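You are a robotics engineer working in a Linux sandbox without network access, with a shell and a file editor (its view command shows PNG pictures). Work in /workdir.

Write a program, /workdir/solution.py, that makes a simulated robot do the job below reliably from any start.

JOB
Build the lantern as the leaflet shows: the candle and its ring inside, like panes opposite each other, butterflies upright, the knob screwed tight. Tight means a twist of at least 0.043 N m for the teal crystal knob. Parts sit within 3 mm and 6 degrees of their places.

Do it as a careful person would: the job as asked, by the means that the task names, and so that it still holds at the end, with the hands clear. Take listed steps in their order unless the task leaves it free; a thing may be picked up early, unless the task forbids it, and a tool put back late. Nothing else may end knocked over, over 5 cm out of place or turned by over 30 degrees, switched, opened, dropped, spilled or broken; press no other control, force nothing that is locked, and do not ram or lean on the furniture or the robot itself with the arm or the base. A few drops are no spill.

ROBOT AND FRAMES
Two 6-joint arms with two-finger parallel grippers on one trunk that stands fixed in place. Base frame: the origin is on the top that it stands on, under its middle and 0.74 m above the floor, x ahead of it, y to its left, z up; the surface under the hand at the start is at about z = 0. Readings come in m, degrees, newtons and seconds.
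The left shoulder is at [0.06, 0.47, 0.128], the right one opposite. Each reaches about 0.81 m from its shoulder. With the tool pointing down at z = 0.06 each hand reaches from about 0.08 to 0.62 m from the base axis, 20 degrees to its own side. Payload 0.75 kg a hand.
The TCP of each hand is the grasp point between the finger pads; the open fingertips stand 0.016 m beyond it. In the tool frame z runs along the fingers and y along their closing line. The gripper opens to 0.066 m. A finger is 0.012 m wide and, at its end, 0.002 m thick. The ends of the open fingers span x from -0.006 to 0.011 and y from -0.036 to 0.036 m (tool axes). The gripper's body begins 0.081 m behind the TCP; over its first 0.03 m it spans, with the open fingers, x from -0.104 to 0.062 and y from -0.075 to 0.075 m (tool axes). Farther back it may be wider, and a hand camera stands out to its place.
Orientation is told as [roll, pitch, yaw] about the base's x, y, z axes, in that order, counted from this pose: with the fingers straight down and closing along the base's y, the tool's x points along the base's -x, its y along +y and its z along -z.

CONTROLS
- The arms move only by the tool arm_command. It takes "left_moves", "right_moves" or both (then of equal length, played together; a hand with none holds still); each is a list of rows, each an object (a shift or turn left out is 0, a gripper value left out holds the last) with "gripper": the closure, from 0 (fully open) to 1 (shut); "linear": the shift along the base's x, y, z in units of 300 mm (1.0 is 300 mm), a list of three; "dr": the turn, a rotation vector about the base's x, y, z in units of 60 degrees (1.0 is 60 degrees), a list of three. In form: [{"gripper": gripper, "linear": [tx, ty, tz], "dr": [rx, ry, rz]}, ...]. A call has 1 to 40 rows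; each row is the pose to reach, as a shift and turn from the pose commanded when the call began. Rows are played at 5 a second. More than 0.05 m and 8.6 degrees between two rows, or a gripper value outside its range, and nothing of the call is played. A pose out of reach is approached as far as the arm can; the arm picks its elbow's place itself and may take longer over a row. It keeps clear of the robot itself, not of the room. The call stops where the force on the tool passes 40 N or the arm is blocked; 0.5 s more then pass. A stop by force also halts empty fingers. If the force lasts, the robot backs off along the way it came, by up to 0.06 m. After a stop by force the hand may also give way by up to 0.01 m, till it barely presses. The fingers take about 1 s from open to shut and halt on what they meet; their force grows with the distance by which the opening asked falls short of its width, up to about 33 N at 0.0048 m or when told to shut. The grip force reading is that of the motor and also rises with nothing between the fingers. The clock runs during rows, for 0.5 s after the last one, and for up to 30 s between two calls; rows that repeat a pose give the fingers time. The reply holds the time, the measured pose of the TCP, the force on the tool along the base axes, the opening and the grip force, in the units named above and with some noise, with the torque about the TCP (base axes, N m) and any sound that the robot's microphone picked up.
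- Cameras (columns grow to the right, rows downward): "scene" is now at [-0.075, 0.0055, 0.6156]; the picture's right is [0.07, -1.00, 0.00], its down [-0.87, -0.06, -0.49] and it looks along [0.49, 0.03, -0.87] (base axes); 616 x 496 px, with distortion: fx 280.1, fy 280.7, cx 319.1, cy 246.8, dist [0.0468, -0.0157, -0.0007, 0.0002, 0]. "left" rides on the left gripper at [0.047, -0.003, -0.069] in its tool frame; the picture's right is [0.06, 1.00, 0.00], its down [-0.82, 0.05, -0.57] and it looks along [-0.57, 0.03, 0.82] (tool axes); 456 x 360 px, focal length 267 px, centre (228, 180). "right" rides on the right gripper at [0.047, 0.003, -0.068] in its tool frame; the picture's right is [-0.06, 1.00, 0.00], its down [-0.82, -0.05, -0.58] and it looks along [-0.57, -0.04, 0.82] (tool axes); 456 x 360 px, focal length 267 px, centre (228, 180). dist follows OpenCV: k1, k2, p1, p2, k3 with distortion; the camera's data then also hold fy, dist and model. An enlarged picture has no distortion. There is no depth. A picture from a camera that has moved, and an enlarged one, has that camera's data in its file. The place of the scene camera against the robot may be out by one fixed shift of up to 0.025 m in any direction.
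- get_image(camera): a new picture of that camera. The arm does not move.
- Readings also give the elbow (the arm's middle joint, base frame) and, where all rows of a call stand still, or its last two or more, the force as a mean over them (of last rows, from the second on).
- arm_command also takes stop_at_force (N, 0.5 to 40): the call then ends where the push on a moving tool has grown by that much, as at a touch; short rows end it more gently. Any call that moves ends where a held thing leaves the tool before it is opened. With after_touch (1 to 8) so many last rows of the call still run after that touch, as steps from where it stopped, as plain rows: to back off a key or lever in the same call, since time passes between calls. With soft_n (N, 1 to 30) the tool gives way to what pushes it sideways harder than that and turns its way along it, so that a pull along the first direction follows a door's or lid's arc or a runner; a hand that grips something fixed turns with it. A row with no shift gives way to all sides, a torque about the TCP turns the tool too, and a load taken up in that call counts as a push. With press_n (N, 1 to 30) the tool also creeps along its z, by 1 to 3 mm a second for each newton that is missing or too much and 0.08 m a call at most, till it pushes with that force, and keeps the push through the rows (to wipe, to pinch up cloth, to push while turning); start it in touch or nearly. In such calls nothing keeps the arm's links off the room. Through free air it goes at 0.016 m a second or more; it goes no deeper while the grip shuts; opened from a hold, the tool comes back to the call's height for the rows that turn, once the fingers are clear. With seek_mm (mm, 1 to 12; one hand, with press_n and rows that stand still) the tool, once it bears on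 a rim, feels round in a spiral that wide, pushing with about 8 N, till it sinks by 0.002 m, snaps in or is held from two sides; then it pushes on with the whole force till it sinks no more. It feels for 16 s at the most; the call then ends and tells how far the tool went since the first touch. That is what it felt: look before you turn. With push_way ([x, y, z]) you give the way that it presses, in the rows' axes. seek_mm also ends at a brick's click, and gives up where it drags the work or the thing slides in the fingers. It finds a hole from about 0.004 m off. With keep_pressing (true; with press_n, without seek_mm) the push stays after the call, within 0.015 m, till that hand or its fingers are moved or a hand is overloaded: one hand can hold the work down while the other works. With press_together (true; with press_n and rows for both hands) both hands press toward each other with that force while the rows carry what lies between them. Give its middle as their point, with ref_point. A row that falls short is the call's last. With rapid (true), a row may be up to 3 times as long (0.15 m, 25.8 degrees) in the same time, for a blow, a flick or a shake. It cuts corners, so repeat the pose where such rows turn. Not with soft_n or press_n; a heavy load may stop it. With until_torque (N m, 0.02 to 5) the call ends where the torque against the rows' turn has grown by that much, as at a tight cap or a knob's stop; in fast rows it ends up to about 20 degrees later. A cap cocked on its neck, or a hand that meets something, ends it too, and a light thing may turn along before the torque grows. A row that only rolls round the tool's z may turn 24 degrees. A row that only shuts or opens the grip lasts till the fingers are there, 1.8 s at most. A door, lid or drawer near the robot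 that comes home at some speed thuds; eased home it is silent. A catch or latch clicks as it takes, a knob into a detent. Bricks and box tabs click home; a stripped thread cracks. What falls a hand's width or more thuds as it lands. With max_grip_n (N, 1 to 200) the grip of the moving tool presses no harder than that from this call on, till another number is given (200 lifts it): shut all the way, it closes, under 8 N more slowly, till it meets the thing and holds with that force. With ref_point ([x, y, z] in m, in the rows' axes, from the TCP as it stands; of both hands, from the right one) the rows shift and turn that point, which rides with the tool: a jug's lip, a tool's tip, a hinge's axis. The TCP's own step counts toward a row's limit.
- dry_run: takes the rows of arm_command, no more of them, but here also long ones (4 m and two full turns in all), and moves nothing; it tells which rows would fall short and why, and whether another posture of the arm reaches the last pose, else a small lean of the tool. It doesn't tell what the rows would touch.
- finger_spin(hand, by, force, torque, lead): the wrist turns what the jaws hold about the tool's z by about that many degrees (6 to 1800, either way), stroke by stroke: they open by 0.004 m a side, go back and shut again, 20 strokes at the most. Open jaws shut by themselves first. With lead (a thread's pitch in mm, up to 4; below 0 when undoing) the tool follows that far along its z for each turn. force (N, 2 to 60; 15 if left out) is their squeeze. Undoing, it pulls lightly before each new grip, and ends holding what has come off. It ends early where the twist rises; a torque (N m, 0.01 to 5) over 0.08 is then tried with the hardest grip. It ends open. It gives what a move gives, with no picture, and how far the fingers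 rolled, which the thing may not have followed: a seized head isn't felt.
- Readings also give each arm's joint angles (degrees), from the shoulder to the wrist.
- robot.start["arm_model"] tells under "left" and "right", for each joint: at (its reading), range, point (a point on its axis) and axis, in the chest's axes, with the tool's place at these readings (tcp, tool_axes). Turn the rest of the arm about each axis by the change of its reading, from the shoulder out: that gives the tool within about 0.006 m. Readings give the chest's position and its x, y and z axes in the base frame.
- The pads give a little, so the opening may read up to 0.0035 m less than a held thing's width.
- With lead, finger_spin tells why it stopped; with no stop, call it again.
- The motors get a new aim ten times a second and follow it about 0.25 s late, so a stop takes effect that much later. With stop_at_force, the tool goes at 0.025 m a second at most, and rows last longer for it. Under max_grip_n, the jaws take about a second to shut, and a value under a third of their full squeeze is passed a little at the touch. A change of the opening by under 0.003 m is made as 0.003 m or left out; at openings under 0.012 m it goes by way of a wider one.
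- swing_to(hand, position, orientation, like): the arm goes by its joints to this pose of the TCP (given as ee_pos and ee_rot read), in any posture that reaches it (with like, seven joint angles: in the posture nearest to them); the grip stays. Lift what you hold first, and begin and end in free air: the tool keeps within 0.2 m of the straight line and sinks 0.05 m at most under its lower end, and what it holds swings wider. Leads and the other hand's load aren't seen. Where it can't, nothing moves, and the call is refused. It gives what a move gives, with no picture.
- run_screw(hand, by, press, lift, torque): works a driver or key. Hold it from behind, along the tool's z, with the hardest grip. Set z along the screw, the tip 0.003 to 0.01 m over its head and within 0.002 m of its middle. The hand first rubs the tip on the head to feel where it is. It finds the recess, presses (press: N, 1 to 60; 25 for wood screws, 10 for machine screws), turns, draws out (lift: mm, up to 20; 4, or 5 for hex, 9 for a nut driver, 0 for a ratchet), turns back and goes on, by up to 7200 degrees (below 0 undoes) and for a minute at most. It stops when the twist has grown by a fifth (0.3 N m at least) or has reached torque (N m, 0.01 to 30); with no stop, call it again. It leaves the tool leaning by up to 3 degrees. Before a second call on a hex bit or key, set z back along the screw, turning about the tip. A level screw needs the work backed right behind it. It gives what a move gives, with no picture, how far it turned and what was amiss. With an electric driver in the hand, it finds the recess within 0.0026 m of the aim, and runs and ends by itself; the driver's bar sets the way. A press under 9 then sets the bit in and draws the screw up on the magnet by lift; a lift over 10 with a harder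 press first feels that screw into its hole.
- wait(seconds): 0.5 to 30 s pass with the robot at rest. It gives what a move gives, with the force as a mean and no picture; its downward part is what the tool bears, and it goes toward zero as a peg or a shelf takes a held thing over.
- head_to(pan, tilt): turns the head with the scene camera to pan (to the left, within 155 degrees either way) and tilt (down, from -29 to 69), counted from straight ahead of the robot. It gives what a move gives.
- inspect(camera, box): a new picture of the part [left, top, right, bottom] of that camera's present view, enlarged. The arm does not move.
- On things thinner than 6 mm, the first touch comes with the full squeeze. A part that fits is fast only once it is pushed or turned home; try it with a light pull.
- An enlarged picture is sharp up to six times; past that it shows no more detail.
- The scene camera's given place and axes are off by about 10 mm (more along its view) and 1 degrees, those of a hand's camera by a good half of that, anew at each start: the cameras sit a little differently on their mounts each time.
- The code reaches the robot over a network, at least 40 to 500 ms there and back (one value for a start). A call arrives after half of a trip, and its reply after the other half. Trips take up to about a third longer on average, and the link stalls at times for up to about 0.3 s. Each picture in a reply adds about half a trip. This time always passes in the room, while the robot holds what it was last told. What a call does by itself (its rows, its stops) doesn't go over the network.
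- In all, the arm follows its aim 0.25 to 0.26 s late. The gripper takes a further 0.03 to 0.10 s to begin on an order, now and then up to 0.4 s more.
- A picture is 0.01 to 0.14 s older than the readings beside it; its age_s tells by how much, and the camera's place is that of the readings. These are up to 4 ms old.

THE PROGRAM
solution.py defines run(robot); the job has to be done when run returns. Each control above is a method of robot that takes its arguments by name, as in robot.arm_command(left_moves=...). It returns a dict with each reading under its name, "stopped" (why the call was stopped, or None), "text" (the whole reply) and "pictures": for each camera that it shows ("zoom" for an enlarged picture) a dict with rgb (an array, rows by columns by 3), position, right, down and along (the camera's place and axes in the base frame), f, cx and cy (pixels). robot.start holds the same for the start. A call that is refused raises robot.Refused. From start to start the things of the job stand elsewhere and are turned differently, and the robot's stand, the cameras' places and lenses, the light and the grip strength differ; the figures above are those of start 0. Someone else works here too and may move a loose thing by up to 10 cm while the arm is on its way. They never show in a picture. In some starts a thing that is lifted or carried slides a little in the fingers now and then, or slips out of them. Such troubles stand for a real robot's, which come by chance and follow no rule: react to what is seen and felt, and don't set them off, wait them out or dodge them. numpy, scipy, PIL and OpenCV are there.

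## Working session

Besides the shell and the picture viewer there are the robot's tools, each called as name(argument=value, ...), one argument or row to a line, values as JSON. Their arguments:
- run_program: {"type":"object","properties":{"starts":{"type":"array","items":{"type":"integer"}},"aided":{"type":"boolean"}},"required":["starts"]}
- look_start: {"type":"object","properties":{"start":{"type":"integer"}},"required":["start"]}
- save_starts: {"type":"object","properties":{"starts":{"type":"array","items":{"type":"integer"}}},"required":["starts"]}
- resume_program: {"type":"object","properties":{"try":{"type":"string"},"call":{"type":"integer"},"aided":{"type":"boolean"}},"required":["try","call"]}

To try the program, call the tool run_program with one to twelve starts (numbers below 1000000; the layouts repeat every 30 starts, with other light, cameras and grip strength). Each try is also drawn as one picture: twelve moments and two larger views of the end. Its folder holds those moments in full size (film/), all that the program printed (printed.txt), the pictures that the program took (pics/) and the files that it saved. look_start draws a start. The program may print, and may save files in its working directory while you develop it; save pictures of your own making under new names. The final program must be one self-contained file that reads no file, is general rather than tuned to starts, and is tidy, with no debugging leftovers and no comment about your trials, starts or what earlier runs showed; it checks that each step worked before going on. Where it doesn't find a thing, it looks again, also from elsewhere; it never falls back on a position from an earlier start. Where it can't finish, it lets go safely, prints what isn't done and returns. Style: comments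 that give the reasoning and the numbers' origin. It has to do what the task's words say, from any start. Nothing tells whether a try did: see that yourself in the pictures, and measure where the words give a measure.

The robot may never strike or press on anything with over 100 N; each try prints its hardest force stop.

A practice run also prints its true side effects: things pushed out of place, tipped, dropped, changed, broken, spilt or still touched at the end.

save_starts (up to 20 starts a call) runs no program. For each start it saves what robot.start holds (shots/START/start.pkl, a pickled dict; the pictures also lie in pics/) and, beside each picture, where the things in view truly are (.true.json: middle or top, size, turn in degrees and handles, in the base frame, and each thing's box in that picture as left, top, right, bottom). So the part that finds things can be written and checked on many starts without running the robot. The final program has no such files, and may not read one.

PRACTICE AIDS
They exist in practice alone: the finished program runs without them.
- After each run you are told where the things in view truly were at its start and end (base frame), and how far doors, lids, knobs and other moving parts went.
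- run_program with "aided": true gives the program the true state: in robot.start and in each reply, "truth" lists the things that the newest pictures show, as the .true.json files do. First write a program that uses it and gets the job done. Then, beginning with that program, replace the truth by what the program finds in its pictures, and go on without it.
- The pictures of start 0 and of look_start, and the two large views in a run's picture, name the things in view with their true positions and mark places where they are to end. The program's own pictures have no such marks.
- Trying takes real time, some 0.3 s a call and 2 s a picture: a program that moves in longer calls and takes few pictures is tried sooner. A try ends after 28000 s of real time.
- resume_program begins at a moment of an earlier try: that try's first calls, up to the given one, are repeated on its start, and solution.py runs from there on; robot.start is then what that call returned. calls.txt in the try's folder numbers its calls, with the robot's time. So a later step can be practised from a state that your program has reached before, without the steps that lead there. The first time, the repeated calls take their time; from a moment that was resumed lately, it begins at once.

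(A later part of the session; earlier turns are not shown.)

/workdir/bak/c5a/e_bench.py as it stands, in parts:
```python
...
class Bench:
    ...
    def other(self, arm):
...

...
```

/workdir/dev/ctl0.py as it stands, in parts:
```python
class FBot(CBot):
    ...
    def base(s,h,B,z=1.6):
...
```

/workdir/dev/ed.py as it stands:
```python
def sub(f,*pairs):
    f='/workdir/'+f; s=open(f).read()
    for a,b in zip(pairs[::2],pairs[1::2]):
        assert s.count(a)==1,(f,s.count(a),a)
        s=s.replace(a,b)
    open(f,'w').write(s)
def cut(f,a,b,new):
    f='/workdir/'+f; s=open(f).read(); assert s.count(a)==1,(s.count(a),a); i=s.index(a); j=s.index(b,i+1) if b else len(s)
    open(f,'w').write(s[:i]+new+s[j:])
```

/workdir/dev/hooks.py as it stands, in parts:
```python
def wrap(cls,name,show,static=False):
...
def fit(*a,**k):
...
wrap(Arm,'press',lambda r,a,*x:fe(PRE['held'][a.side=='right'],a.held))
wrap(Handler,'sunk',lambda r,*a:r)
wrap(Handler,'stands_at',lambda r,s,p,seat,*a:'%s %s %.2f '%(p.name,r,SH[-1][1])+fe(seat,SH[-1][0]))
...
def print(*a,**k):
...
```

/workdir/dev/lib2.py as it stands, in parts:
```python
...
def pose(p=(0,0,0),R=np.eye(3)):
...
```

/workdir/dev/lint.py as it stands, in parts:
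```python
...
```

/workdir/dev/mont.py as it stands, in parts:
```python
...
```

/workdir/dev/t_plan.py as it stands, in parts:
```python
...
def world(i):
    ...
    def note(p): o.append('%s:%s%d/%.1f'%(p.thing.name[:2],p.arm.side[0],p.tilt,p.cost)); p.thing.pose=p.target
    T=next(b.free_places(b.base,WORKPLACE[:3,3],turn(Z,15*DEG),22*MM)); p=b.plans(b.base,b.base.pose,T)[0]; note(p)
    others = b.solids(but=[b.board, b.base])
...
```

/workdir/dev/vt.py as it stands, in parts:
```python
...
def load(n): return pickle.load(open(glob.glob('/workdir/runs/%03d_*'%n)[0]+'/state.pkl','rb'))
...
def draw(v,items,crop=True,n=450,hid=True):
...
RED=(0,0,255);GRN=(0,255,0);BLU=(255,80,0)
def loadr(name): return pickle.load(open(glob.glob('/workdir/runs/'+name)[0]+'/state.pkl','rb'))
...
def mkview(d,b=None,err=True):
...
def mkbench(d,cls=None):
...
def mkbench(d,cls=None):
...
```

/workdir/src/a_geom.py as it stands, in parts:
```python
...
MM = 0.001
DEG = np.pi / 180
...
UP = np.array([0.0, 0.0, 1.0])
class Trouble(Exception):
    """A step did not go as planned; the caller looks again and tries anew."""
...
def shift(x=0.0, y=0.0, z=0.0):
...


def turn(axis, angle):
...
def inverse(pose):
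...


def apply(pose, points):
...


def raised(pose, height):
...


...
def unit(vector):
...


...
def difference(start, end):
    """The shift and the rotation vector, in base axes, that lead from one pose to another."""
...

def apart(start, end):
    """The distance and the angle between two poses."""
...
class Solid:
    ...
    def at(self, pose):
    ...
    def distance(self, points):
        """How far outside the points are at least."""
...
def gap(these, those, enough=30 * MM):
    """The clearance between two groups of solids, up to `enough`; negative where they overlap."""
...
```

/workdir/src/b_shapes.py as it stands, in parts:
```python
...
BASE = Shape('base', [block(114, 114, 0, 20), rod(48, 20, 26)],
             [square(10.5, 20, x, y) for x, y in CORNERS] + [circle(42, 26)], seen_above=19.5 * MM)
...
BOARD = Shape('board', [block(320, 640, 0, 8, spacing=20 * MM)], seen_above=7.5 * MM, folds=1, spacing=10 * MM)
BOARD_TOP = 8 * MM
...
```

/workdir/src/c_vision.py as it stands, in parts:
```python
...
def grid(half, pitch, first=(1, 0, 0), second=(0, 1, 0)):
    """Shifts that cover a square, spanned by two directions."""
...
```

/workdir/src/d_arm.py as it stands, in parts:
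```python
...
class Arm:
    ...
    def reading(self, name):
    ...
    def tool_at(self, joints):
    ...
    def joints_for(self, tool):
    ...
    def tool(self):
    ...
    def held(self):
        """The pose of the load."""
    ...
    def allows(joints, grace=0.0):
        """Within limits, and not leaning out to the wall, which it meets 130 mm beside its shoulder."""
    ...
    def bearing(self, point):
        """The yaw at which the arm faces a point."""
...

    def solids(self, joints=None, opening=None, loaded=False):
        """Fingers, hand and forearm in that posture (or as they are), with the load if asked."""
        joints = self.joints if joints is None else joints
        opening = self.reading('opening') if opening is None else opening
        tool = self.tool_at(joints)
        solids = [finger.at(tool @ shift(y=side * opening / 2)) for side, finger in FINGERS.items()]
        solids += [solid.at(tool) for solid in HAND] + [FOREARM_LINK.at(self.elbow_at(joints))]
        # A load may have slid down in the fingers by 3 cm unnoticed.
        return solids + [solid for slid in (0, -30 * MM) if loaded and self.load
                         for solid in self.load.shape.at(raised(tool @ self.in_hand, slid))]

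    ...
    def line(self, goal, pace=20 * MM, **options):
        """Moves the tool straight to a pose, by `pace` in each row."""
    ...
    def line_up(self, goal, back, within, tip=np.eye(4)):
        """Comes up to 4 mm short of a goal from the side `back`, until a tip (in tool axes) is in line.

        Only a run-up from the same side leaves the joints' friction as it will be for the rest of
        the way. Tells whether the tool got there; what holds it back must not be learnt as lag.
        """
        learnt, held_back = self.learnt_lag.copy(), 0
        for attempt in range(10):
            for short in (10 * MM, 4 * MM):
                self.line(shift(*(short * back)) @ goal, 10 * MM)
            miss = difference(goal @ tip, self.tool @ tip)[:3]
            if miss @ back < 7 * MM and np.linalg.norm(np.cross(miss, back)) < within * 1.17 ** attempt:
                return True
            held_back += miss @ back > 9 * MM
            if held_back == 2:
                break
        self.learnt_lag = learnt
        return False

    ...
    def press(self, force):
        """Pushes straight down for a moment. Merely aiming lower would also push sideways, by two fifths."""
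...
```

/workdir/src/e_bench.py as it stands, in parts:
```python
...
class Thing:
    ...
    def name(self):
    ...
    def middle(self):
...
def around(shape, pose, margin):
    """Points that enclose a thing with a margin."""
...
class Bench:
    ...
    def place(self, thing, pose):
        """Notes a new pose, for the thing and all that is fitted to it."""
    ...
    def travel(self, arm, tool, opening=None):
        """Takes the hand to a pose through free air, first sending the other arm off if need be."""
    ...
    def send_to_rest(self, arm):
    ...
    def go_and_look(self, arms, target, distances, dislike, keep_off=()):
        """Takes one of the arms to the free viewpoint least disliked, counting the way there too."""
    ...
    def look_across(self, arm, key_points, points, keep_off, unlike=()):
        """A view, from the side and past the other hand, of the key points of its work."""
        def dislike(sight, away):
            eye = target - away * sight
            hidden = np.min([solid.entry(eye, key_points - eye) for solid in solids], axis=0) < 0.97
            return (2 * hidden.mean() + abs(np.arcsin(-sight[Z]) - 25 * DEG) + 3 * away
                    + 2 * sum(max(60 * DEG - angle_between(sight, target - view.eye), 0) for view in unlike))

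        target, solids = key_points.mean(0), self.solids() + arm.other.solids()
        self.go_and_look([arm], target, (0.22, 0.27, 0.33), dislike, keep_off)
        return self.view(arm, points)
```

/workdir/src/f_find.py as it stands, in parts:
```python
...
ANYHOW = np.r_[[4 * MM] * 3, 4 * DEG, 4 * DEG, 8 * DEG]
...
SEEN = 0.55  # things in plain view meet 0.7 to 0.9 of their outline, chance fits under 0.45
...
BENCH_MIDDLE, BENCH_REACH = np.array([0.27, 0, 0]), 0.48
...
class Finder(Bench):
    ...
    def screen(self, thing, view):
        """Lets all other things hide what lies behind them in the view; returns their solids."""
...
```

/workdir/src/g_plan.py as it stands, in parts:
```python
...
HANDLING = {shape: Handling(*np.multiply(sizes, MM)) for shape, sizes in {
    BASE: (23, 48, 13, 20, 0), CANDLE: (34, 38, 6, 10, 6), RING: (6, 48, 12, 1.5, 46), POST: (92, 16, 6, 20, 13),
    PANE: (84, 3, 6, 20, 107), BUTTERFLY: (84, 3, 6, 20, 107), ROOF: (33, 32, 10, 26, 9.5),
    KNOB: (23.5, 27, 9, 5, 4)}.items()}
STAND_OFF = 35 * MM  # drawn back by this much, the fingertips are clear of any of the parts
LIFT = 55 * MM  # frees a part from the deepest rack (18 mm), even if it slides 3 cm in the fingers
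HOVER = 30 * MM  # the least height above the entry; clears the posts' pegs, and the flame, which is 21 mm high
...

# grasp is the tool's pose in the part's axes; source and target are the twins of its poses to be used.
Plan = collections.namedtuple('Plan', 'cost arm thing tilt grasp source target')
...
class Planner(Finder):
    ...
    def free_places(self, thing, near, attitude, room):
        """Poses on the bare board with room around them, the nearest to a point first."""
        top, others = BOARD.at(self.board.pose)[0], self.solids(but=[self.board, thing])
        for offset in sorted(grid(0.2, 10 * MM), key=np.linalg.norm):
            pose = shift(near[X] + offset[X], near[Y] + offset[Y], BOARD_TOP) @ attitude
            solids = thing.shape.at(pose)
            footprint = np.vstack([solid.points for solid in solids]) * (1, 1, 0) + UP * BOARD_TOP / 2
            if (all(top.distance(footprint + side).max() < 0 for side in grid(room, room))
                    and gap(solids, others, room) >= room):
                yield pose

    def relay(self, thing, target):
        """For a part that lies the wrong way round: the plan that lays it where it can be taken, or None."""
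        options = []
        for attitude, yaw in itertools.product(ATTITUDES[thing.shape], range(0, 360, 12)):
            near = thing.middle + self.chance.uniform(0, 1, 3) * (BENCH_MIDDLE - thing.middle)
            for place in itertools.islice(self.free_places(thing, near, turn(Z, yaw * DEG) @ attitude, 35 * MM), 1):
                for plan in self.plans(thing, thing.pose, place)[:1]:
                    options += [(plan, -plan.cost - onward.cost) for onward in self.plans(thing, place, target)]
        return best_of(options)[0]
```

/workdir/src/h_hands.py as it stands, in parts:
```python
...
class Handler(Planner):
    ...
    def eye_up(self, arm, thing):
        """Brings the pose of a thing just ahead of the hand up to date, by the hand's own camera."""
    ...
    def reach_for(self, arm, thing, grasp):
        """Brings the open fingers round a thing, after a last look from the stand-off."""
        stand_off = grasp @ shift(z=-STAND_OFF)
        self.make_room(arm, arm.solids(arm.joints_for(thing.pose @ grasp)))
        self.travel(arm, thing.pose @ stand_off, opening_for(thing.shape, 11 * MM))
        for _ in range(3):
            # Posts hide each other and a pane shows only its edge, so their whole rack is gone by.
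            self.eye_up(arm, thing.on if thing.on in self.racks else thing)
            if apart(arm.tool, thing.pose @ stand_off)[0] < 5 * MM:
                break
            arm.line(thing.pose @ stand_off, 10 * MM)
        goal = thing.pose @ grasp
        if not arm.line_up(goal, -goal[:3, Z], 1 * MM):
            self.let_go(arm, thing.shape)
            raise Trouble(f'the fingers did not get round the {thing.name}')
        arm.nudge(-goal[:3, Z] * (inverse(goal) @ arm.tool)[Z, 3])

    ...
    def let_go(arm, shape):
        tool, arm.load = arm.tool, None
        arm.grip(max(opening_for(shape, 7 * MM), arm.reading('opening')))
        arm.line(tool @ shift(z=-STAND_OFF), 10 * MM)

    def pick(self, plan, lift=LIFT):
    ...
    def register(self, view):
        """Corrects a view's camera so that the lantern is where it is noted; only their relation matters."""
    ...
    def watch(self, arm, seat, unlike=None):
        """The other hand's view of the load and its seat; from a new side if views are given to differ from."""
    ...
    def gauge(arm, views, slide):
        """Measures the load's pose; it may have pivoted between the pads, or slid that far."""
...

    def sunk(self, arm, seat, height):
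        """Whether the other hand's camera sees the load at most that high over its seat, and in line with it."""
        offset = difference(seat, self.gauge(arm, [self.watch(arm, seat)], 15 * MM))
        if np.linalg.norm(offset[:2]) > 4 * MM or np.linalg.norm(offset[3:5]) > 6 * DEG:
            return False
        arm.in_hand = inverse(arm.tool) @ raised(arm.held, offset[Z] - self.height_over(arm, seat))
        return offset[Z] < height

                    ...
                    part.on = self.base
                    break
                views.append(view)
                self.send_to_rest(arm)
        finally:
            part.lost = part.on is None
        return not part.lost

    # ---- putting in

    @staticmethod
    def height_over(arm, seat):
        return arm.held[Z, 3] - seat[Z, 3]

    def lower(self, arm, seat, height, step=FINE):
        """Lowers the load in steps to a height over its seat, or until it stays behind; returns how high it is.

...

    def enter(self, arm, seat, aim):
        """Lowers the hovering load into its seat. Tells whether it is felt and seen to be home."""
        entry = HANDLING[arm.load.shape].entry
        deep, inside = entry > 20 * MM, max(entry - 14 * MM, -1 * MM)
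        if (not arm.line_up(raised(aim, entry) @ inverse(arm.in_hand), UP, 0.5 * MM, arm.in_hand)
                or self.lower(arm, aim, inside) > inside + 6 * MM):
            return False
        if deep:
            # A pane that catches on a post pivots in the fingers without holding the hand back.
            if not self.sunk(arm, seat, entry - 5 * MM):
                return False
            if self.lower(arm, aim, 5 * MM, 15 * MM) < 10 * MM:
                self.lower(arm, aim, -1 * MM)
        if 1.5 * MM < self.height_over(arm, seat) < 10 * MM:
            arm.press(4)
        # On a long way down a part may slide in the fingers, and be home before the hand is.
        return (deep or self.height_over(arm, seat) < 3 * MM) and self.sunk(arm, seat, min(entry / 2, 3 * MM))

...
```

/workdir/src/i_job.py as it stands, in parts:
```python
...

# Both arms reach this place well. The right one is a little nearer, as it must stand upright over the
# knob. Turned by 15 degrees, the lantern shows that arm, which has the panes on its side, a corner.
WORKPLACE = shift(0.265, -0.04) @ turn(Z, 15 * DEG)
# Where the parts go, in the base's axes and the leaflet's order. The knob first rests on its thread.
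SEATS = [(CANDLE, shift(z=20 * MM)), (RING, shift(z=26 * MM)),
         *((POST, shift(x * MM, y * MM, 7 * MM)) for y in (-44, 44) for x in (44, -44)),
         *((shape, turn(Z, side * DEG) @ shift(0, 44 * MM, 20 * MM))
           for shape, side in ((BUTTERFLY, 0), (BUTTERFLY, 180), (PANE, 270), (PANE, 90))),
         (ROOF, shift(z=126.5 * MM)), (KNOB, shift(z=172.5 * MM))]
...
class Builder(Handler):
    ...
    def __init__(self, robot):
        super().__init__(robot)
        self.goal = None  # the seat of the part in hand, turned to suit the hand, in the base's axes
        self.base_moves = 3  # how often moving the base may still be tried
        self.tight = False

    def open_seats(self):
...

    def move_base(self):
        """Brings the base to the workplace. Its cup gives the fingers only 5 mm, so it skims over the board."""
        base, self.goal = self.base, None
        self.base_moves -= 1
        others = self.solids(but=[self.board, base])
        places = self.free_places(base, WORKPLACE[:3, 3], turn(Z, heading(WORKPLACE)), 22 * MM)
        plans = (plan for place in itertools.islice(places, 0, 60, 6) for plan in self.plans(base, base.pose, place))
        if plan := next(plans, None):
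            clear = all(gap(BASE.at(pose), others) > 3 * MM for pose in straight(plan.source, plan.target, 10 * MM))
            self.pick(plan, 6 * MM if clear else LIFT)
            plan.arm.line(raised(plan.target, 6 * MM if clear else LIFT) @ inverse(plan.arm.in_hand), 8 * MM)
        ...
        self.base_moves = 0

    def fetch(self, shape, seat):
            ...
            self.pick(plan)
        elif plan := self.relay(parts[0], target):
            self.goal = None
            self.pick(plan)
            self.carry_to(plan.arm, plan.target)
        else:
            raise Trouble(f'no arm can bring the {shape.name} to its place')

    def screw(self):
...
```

```bash
cd /workdir && cat > /tmp/c.py <<'E'
exec(open('/workdir/dev/vt.py').read())
import collections
neg=collections.defaultdict(list); ims=[]
def test(b,v,part):
    on=part.on; part.on=b.base
    try: b.register(v)
    except Trouble: return None
    b.screen(part,v); p,s=fit(part.shape,part.pose,[v],shift(*part.middle),ANYHOW*(0.3,0.3,1,0.3,0.3,2))
    return s,(part.shape.middle(p)-part.middle)*1e3,p
for r in ['033_start%d'%k for k in (9,12,15,23,29,20)]:
    st=loadr(r); D=st['views']; o=[]
    for i,d in enumerate(D):
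        if 'stands_at' not in d['tag']: continue
        b=mkbench(d); v=mkview(d,b)
        part=min([t for t in b.things[2:] if t.on is None and not t.lost],key=lambda t:np.linalg.norm(t.pose[:2,3]-b.base.pose[:2,3]))
        x=test(b,v,part)
        if x is None or x[0]<.58 or np.linalg.norm(x[1])>2:
            o.append('%d %s %s'%(i,part.name[:4],x and '%.2f %s'%(x[0],x[1].round(1))))
            if x and len(ims)<10: ims.append(draw(v,[(part.shape,x[2],RED)],crop=False,n=300)[30:-30])
        nxt=b.open_seats()
        if nxt:
            t=next(t for t in b.things if t.shape is nxt[0][0] and t.on is not b.base); t.pose=b.base.pose@nxt[0][1]
            x=test(b,mkview(d,b),t)
            if x and np.linalg.norm(x[1])<3: neg[t.name].append(round(float(x[0]),2))
    print(r,o)
print(dict(neg))
while len(ims)%5: ims.append(ims[0]*0)
cv2.imwrite('/tmp/a.png',np.vstack([np.hstack(ims[i:i+5]) for i in range(0,len(ims),5)]))
E
python3 /tmp/c.py
```

```text
033_start9 ['174 teal 0.89 [ 3.1 -1.5  0.2]']
033_start12 []
033_start15 ['89 teal 0.91 [ 2.9 -0.5  0.1]', '90 teal 0.88 [-2.6 -0.9  0.4]', '91 teal 0.69 [-0.8 -1.7 -1.4]']
033_start23 ['127 teal 0.91 [ 2.9 -0.3  0. ]', '128 teal 0.86 [-2.5 -0.6  0.2]', '135 teal 0.58 [-0.5 -0.6  0.6]']
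033_start29 ['74 post 0.52 [ 0.4 -0.7  0.4]', '96 teal 0.85 [ 2.  -1.  -0.3]']
033_start20 []
{'ring': [0.09, 0.17, 0.19, 0.18, 0.16], 'post': [0.04, 0.25, 0.21, 0.18, 0.16, 0.22, 0.18, 0.1, 0.32, 0.15, 0.25, 0.27, 0.34, 0.51, 0.24, 0.11, 0.25, 0.1, 0.44, 0.0, 0.37, 0.09, 0.23, 0.11, 0.41], 'butterfly pane': [0.41, 0.0, 0.49, 0.45, 0.64, 0.3, 0.43, 0.38, 0.37, 0.51, 0.26, 0.44], 'teal pane': [0.44, 0.08, 0.24, 0.49, 0.1, 0.31, 0.5, 0.07, 0.57, 0.45, 0.51, 0.64, 0.43], 'roof': [0.26, 0.25, 0.27, 0.3, 0.25], 'knob': [0.16, 0.27, 0.24, 0.23, 0.28]}
```

View /tmp/a.png

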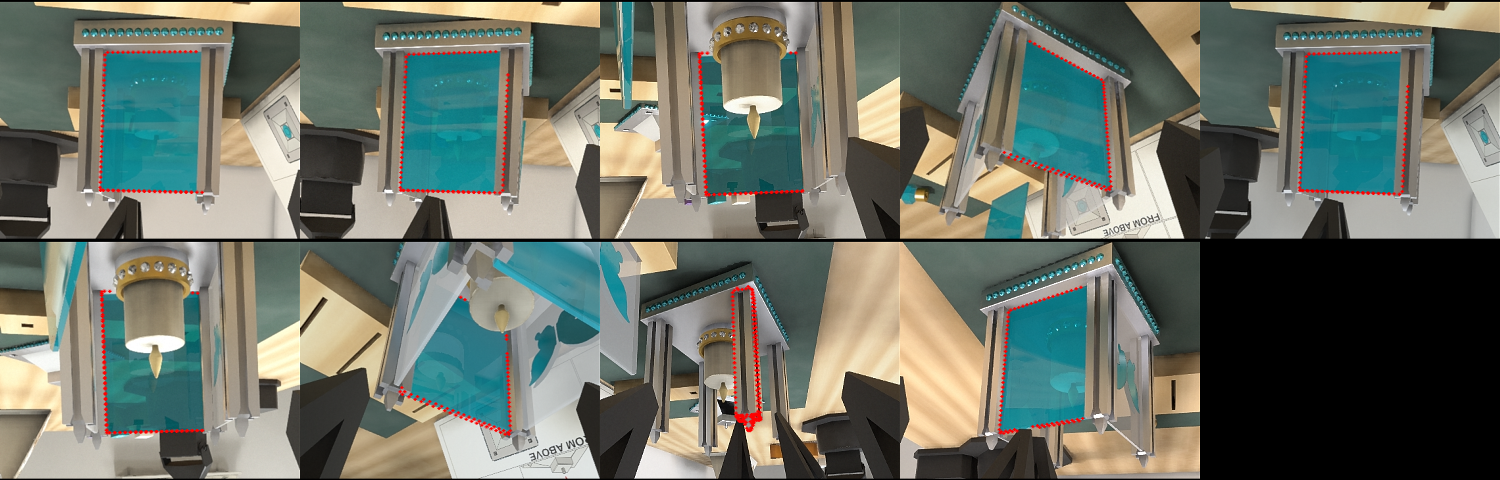

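```bash
cd /workdir && W=150 dev/L 033_start1 1448; cat > /tmp/c.py <<'E'
exec(open('/workdir/dev/vt.py').read())
st=loadr('033_start1'); b=mkbench(st['views'][-1]); R=b.arms[1]
for c in st['calls'][-20:]:
    if c[1]!='arm_command': continue
    R.readings.update(c[3]); print(c[0],list(c[2])[0][0],len(list(c[2].values())[0]),(R.held[:3,3]*1e3).round(1),(R.joints/DEG).round(1),R.reading('contact_force'),bool(c[3]['stopped']))
for r in sorted(glob.glob('/workdir/runs/033_*')):
    st=loadr(r.split('/')[-1]); F=sorted([(round(float(np.linalg.norm(c[3][s+'_contact_force']))),c[0],s[0],int(c[3][s+'_joint angles'][3])) for c in st['calls'] if c[1]=='arm_command' for s in ('left','right') if s+'_moves' in c[2]])
    print(r[-8:],F[-3:])
E
python3 /tmp/c.py
```

```text
1448 PRINT Trying again, as the butterfly pane cannot be made out in the hand. @ persist/advance/insert/enter/sunk/gauge
1449 PRINT Giving up, as the butterfly pane cannot be made out in the hand. Not fitted: butterfly pane, butterfly pane, teal pane, teal pan
1462 line_up True 1.5 1.4 7.0 | 0.4 -0.4 -0.4
1464 TEXT ['stopped in row 2 (right hand): the force on the tool passed its limit at 45 N (the readings are from after the stop); the comma
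1464 lower TROUBLE the right arm stopped in row 2 (right hand): the force on the tool passed its limit at 45 N (the readings are from after
1470 TEXT ['stopped in row 4 (right hand): the force on the tool passed its limit at 40 N (the readings are from after the stop); the comma
1470 line_up TROUBLE the right arm stopped in row 4 (right hand): the force on the tool passed its limit at 40 N (the readings are from aft
1470 done
1451 r 8 [ 255.  -186.7   23.9] [ 54.   -2.  115.7   2.4  62.6 -38.8] [-0.2, 2.4, 6.1] False
1452 r 4 [ 255.8 -186.7   21.8] [ 53.7  -1.9 116.1   2.5  62.  -39.2] [2.6, 3.9, 15.1] False
1453 r 4 [ 253.5 -188.4   23.9] [ 54.2  -2.4 116.2   2.   62.5 -38.2] [6.5, 5.4, -6.4] False
1454 r 4 [ 256.2 -186.7   21.3] [ 53.9  -2.3 116.7   2.3  61.3 -39.1] [2.9, 2.5, 21.6] False
1455 r 4 [ 254.3 -188.    23.6] [ 53.9  -2.3 116.2   2.4  62.4 -38.8] [-3.4, -5.5, -8.6] False
1456 r 4 [ 255.4 -187.7   21.3] [ 53.8  -2.6 117.    2.4  61.1 -39.2] [6.3, 4.1, 22.1] False
1457 r 4 [ 254.2 -188.3   21.7] [ 53.8  -1.9 116.1   2.5  62.4 -39.3] [-6.6, -10.8, -2.9] False
1458 r 4 [ 255.6 -186.8   21.2] [ 53.8  -2.3 116.7   2.6  61.3 -39. ] [6.3, 5.6, 23.0] False
1459 r 4 [ 254.3 -188.    25.1] [ 54.   -2.3 115.9   2.2  62.8 -38.8] [-4.8, -8.0, -7.2] False
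1460 r 4 [ 255.  -187.5   21.2] [ 54.   -2.1 116.5   2.2  61.7 -38.7] [3.8, 1.2, 25.1] False
1461 r 4 [ 254.  -187.4   23.4] [ 54.1  -2.2 116.1   2.3  62.4 -39.2] [0.4, -0.7, -9.6] False
1462 r 4 [ 256.1 -186.8   21.1] [ 53.9  -2.2 116.6   2.2  61.3 -38.6] [4.7, 2.9, 29.6] False
1463 r 4 [ 258.2 -185.8   20.8] [ 53.8  -2.6 117.2   2.2  60.2 -38.5] [4.0, 3.6, 38.2] False
1464 r 4 [ 258.3 -185.    20.7] [ 53.8  -2.6 117.3   2.3  60.  -38.6] [0.1, 0.2, 2.6] True
1465 l 14 [ 257.8 -184.8   20.7] [ 53.7  -2.7 117.3   2.5  59.9 -38.7] [0.1, 0.5, 2.4] False
1466 r 5 [ 253.7 -190.4   76. ] [ 53.5  -6.7 110.6   2.5  71.5 -39.3] [-1.2, 1.2, -9.6] False
1467 r 9 [ 255.3 -183.6   35.9] [ 53.9  -4.4 116.2   2.9  62.2 -39.6] [1.6, 5.8, 24.8] False
1468 r 5 [ 256.9 -179.2   33.6] [ 53.9  -3.9 116.2   3.2  61.1 -39.1] [-1.9, 7.0, 29.7] False
1469 r 5 [ 257.2 -180.6   32.3] [ 54.   -2.7 115.    2.7  62.7 -39.1] [-7.3, -2.3, 8.8] False
1470 r 5 [ 257.2 -175.5   29.2] [ 54.3  -2.7 115.8   3.1  60.7 -39. ] [-1.4, -0.2, 1.8] True
3_start1 [(31, 215, 'l', 41), (31, 1468, 'r', 116), (39, 1463, 'r', 117)]
_start12 [(37, 1327, 'r', 120), (37, 1329, 'r', 121), (38, 1326, 'r', 120)]
_start15 [(33, 423, 'r', 46), (33, 426, 'r', 48), (35, 422, 'r', 41)]
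_start16 [(30, 540, 'r', 47), (31, 410, 'r', 46), (32, 496, 'r', 44)]
_start20 [(34, 399, 'r', 44), (34, 400, 'r', 46), (34, 405, 'r', 47)]
_start22 [(29, 603, 'l', 56), (30, 516, 'r', 44), (31, 16, 'l', 37)]
_start23 [(30, 12, 'l', 42), (30, 260, 'l', 57), (30, 714, 'r', 42)]
_start29 [(31, 460, 'r', 50), (33, 459, 'r', 47), (34, 458, 'r', 44)]
3_start3 [(30, 486, 'r', 50), (30, 487, 'r', 51), (31, 442, 'r', 48)]
3_start4 [(28, 20, 'l', 40), (29, 42, 'r', 37), (29, 44, 'r', 48)]
3_start6 [(30, 455, 'r', 44), (30, 460, 'r', 48), (31, 20, 'l', 42)]
3_start9 [(31, 964, 'r', 48), (32, 918, 'r', 41), (32, 959, 'r', 39)]
```

```bash
cd /workdir && cat > /tmp/ed6.py <<'E'
exec(open('/workdir/dev/ed.py').read())
sub('src/d_arm.py',"""            if miss @ back < 7 * MM and np.linalg.norm(np.cross(miss, back)) < within * 1.17 ** attempt:
                return True
            held_back += miss @ back > 9 * MM
            if held_back == 2:
                break
""","""            if miss @ back > 7 * MM:
                held_back += 1
            elif np.linalg.norm(np.cross(miss, back)) < within * 1.17 ** attempt:
                return True
            if held_back == 3:
                break
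""","""    def solids(self, joints=None""",'''    def eased(self, tool):
        """The pose itself or, if it is a little out of reach, leaning by as little as brings it within."""
        pivot = shift(*tool[:3, 3]) @ turn(Z, self.bearing(tool[:3, 3]))
        leaning = (pivot @ turn(Y, -lean * DEG) @ inverse(pivot) @ tool for lean in range(10))
        return next((pose for pose in leaning if self.allows(self.joints_for(pose), -6 * DEG)), tool)

    def solids(self, joints=None''')
sub('src/e_bench.py',"""            return (2 * hidden.mean() + abs(np.arcsin(-sight[Z]) - 25 * DEG) + 3 * away
""","""            edge_on = (1 - spreads[0] / spreads[1]) * abs(unit(sight[:2]) @ axes[:, 1])
            return (2 * hidden.mean() + abs(np.arcsin(-sight[Z]) - 25 * DEG) + 3 * away + edge_on ** 2
""","""        self.go_and_look([arm], target, (0.22""","""        spreads, axes = np.linalg.eigh(np.cov(key_points[:, :2].T))
        self.go_and_look([arm], target, (0.22""")
sub('src/g_plan.py',"""        top, others = BOARD.at(self.board.pose)[0], self.solids(but=[self.board, thing])
""","""        top, others = BOARD.at(self.board.pose)[0], self.solids(but=[self.board, thing])
        if thing is not self.base:
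            others += BASE.at(WORKPLACE)
""","# grasp is the tool's pose","""# Both arms reach this place well. The right one is a little nearer, as it must stand upright over the
# knob. Turned by 15 degrees, the lantern shows that arm, which has the panes on its side, a corner.
WORKPLACE = shift(0.265, -0.04, BOARD_TOP) @ turn(Z, 15 * DEG)

# grasp is the tool's pose""",'''"""For a part that lies the wrong way round: the plan that lays it where it can be taken, or None."""''',
'''"""For a part that lies in the way or the wrong way round: a plan that lays it better, or None."""''')
cut('src/i_job.py',"# Both arms reach this place well.","# Where the parts go","")
sub('src/h_hands.py',"""        stand_off = grasp @ shift(z=-STAND_OFF)
""","""        def stand_off():
            return arm.eased(thing.pose @ grasp @ shift(z=-STAND_OFF))

""","self.travel(arm, thing.pose @ stand_off,","self.travel(arm, stand_off(),","apart(arm.tool, thing.pose @ stand_off)","apart(arm.tool, stand_off())",
"arm.line(thing.pose @ stand_off,","arm.line(stand_off(),","arm.line(tool @ shift(z=-STAND_OFF), 10 * MM)","arm.line(arm.eased(tool @ shift(z=-STAND_OFF)), 10 * MM)")
cut('src/h_hands.py','    def sunk(','    # ---- putting in','''    def seen_off(self, arm, seat):
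        """How far the other hand's camera sees the load over its seat, beside it, and leaning."""
        offset = difference(seat, self.gauge(arm, [self.watch(arm, seat)], 3 * MM))
        return np.array([offset[Z], np.linalg.norm(offset[:2]), np.linalg.norm(offset[3:5])])

    def stands_at(self, part, seat, watcher):
        """Whether a view from the side shows a part at that place in the lantern; up to three are tried."""
        shape, views, carrier = part.shape, [], part.on
        key_points = apply(seat, shape.points[::len(shape.points) // 40])
        # The posts alone meet half of a pane's outline, so more is asked of a part not felt going in.
        needed = SEEN * (0.8 if carrier else 1.2)
        part.pose, part.on, part.lost = seat, self.base, False
        try:
            for arm in (watcher, watcher.other, watcher):
                view = self.register(self.look_across(arm, key_points, around(shape, seat, 35 * MM), (), views))
                self.screen(part, view)
                pose, share = fit(shape, seat, [view], shift(*part.middle), ANYHOW * (0.3, 0.3, 1, 0.3, 0.3, 2))
                # Sideways the fit is loose, since 3 mm of each end of a pane are hidden in a groove.
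                if share > needed and (abs(shape.middle(pose) - part.middle) < (4.5 * MM, 4.5 * MM, 2.5 * MM)).all():
                    carrier = self.base
                    return True
                views.append(view)
                self.send_to_rest(arm)
            carrier = None
            return False
        finally:
            part.on, part.lost = carrier, carrier is None

''')
cut('src/h_hands.py','    def enter(',None,'''    def enter(self, arm, seat, attempt):
        """Lowers the hovering load into its seat, and tells whether it is home."""
        entry = HANDLING[arm.load.shape].entry
        deep, inside = entry > 20 * MM, max(entry - 14 * MM, -1 * MM)
        # Should the same aim fail twice, the fault is in the aim; so then it is varied.
        aim = shift(*self.chance.normal(0, 0.8 * MM * (attempt > 1), 2)) @ seat
        arm.line(raised(aim, entry + 20 * MM) @ inverse(arm.in_hand), 10 * MM)
        if (not arm.line_up(raised(aim, entry) @ inverse(arm.in_hand), UP, 0.5 * MM, arm.in_hand)
                or self.lower(arm, aim, inside) > inside + 6 * MM):
            return False
        if deep:
            # A pane that catches on a post does not hold the hand back, but pivots by 20 degrees.
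            if (self.seen_off(arm, seat) > (entry - 5 * MM, 12 * MM, 8 * DEG)).any():
                return False
            if self.lower(arm, aim, 5 * MM, 15 * MM) < 10 * MM:
                self.lower(arm, aim, -1 * MM)
        if 1.5 * MM < self.height_over(arm, seat) < 10 * MM:
            arm.press(4)
        if deep:
            # So far down it can only be in place. If it always stops as high, the height was gauged wrongly.
            return self.height_over(arm, seat) < (3 + 1.5 * attempt) * MM
        return (self.height_over(arm, seat) < (3 + 0.5 * attempt) * MM
                and (self.seen_off(arm, seat) < (min(entry / 2, 3 * MM), 4 * MM, 6 * DEG)).all())

    def insert(self, arm, seat):
        """Fits the load to the lantern. Whatever else happens, it is not left half in."""
        part, hover = arm.load, HANDLING[arm.load.shape].entry + HOVER
        # It comes in higher than need be, since it may have slid down on the way.
        self.travel(arm, arm.eased(raised(seat, hover + 15 * MM) @ inverse(arm.in_hand)))
        for attempt in range(6):
            views, home = [], False
            for _ in range(2):
                views.append(self.watch(arm, seat, views))
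            arm.in_hand = inverse(arm.tool) @ self.gauge(arm, views, 33 * MM)
            self.travel(arm.other, arm.other.tool_at(views[0].joints))  # back to the better of the two views
            try:
                home = self.enter(arm, seat, attempt)
            finally:
                if not home:
                    arm.line(raised(arm.tool, hover - self.height_over(arm, seat)), 8 * MM)
            if home:
                part.pose, part.on = seat, self.base
                self.let_go(arm, part.shape)
                if not self.stands_at(part, seat, arm.other):
                    raise Trouble(f'the {part.name} has not stayed in its seat')
                return
        raise Trouble(f'the {part.name} does not go in')

    def set_down(self, arm, pose):
        """Lowers the load, which is over that pose, until it rests."""
        thing = arm.load
        self.lower(arm, pose, -3 * MM, 6 * MM)
        self.place(thing, pose)
        self.let_go(arm, thing.shape)
        self.eye_up(arm, thing)

    def carry_to(self, arm, pose):
        self.travel(arm, raised(pose, LIFT) @ inverse(arm.in_hand))
        arm.line_up(raised(pose, HOVER) @ inverse(arm.in_hand), UP, 1 * MM, arm.in_hand)
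        self.set_down(arm, pose)
''')
sub('src/i_job.py',"""    def move_base(self):
""",'''    def lay_anew(self, part, target):
        """Lays a part down elsewhere, from where it can be brought to the target."""
        plan, self.goal = self.relay(part, target), None
        if plan is None:
            raise Trouble(f'no arm can bring the {part.name} to its place')
        self.pick(plan)
        self.carry_to(plan.arm, plan.target)

    def move_base(self):
''',"""        self.base_moves -= 1
""","""        self.base_moves -= 1
        for part in (self.candle, self.ring, self.roof, self.knob):
            if not part.lost and gap(BASE.at(WORKPLACE), part.shape.at(part.pose)) < 0:
                self.lay_anew(part, WORKPLACE @ dict(SEATS)[part.shape])
""","""        elif plan := self.relay(parts[0], target):
            self.goal = None
            self.pick(plan)
            self.carry_to(plan.arm, plan.target)
        else:
            raise Trouble(f'no arm can bring the {shape.name} to its place')
""","""        else:
            self.lay_anew(parts[0], target)
""","self.base_moves = 3 ","self.base_moves = 4 ")
sub('dev/hooks.py',"wrap(Handler,'sunk',lambda r,*a:r)","wrap(Handler,'seen_off',lambda r,*a:(r/(MM,MM,DEG)).round(1))")
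sub('dev/t_plan.py',"    T=next(b.free_places(","""    for part in (b.candle,b.ring,b.roof,b.knob):
        if gap(BASE.at(WORKPLACE), part.shape.at(part.pose)) < 0:
            p=b.relay(part,WORKPLACE@dict(SEATS)[part.shape]); o.append('ASIDE%s'%(p and (p.target[:2,3]*1e3).round())); p and note(p)
    T=next(b.free_places(""","    others = ","    o.append(str((T[:2,3]*1e3).round())); others = ")
E
python3 /tmp/ed6.py;  (python3 dev/t_plan.py 16 22 29 > /tmp/p1.txt 2>&1 & python3 - > /tmp/p2.txt 2>&1 <<'E'
__name__='x'
exec(open('/workdir/dev/t_plan.py').read())
for i in range(30):
    b=world(i); T=next(b.free_places(b.base,WORKPLACE[:3,3],turn(Z,15*DEG),22*MM)); print(i,(T[:2,3]*1e3).round().astype(int),end='; ')
E
wait); cat /tmp/p1.txt /tmp/p2.txt
```

```text
16 ASIDE[280. 176.] ri:l17/0.1 ba:r17/0.1 [265. -40.] [16 57] ca:l24/0.2 ri:l24/0.2 ro:l17/0.1 kn:r-66/0.7 47s
22 ASIDENone ba:r17/0.2 [335. -40.] [20 75] ca:l24/0.3 ri:r17/0.2 bu:r24/1.6 te:r24/1.6 ro:l24/0.2 kn:r-66/1.3 11s
29 ba:r10/0.1 [265. -40.] [4 109] ca:l24/0.2 ri:r10/0.0 ro:l17/0.1 RELAY0 kn:r90/0.0 kn:r55/0.5 31s
0 [265 -40]; 1 [265 -40]; 2 [265 -40]; 3 [265 -40]; 4 [265 -40]; 5 [265 -40]; 6 [265 -40]; 7 [265 -40]; 8 [265 -40]; 9 [265 -40]; 10 [265 -40]; 11 [265 -40]; 12 [265 -30]; 13 [305 -80]; 14 [265 -40]; 15 [265 -40]; 16 [335 -40]; 17 [265 -40]; 18 [265 -40]; 19 [265 -40]; 20 [265 -40]; 21 [265 -40]; 22 [335 -40]; 23 [265 -40]; 24 [265 -40]; 25 [265 -40]; 26 [265 -40]; 27 [265 -40]; 28 [265 -50]; 29 [265 -40]; 
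```

```bash
cd /workdir && cat > /tmp/ed7.py <<'E'
exec(open('/workdir/dev/ed.py').read())
sub('src/g_plan.py',"near = thing.middle + self.chance.uniform(0, 1, 3) * (BENCH_MIDDLE - thing.middle)","near = self.chance.normal((thing.middle + BENCH_MIDDLE) / 2, 80 * MM)","@ attitude, 35 * MM), 1)","@ attitude, 28 * MM), 1)",
"            if (all(top.distance(footprint + side).max() < 0 for side in grid(room, room))\n                    and gap(solids, others, room) >= room):",
"            if (all(top.distance(footprint + side).max() < 0 for side in grid(15 * MM, 15 * MM))\n                    and gap(solids, others, room) >= room):")
E
python3 /tmp/ed7.py;  (python3 dev/t_plan.py 16 22 1 26 > /tmp/p1.txt 2>&1 & python3 dev/t_plan.py 12 3 13 > /tmp/p2.txt 2>&1; wait); cat /tmp/p1.txt /tmp/p2.txt; ./mk.sh src/[a-i]_*.py dev/dbg.py dev/hooks.py; python3 dev/lint.py; cp -r src bak/c5b
```

```text
16 ASIDE[ 224. -171.] ri:r10/0.1 ba:r17/0.1 [265. -40.] [16 57] ca:l24/0.2 ri:r10/0.0 ro:l17/0.1 kn:r-66/0.7 45s
22 ASIDE[ 209. -163.] ri:r17/0.2 ba:r17/0.1 [265. -40.] [28 14] ca:l24/0.2 ri:r10/0.0 ro:l17/0.1 kn:r66/1.0 47s
1 ba:r10/0.0 [265. -40.] [14 57] ca:l17/0.2 ri:r10/0.0 ro:l17/0.1 RELAY0 kn:r-105/0.7 kn:r45/0.5 34s
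26 ba:r17/0.1 [265. -40.] [22 35] ca:l17/0.2 ri:r10/0.0 ro:l17/0.1 RELAY0 kn:r90/0.0 kn:r45/0.4 36s
12 ba:r10/0.1 [265. -30.] [18 1] RELAY0 ca:l105/0.2 ca:l-35/0.8 ri:r10/0.1 te:r17/1.2 ro:l17/0.1 kn:r66/0.6 66s
3 ba:r10/0.1 [265. -40.] [30 17] ca:l24/0.2 ri:r-10/0.1 ro:l17/0.1 RELAY0 kn:r-105/0.0 kn:r45/0.5 30s
13 ba:r17/0.3 [305. -80.] [16 22] ca:r-17/0.1 ri:r10/0.0 ro:l35/0.3 kn:r45/0.6 4s
undefined set()
unused []
long [] 1756
```

```bash
cd /workdir && ls && cat mk.sh && wc -l src/*.py dev/*.py && ls -d runs/* 2>/dev/null | tail -5
```

```text
bak
dev
exp
mk.sh
pics
runs
shots
solution.py
src
start0
view
#!/bin/bash
cd /workdir; cat "$@" > solution.py
   188 src/a_geom.py
   105 src/b_shapes.py
   169 src/c_vision.py
   278 src/d_arm.py
   216 src/e_bench.py
   289 src/f_find.py
   110 src/g_plan.py
   229 src/h_hands.py
   170 src/i_job.py
    34 dev/basefit0.py
    62 dev/cal0.py
    60 dev/ctl0.py
    31 dev/dbg.py
     9 dev/ed.py
    56 dev/hooks.py
    16 dev/jt.py
    96 dev/lib0.py
   191 dev/lib1.py
   251 dev/lib2.py
    12 dev/lint.py
    18 dev/meas.py
    13 dev/mont.py
    17 dev/plot.py
     7 dev/raw.py
    10 dev/sh.py
     8 dev/sh2.py
     7 dev/sv.py
    22 dev/t_cache.py
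    35 dev/t_model.py
    39 dev/t_plan.py
    34 dev/t_survey.py
    67 dev/vt.py
  2849 total
runs/033_start29
runs/033_start3
runs/033_start4
runs/033_start6
runs/033_start9
```

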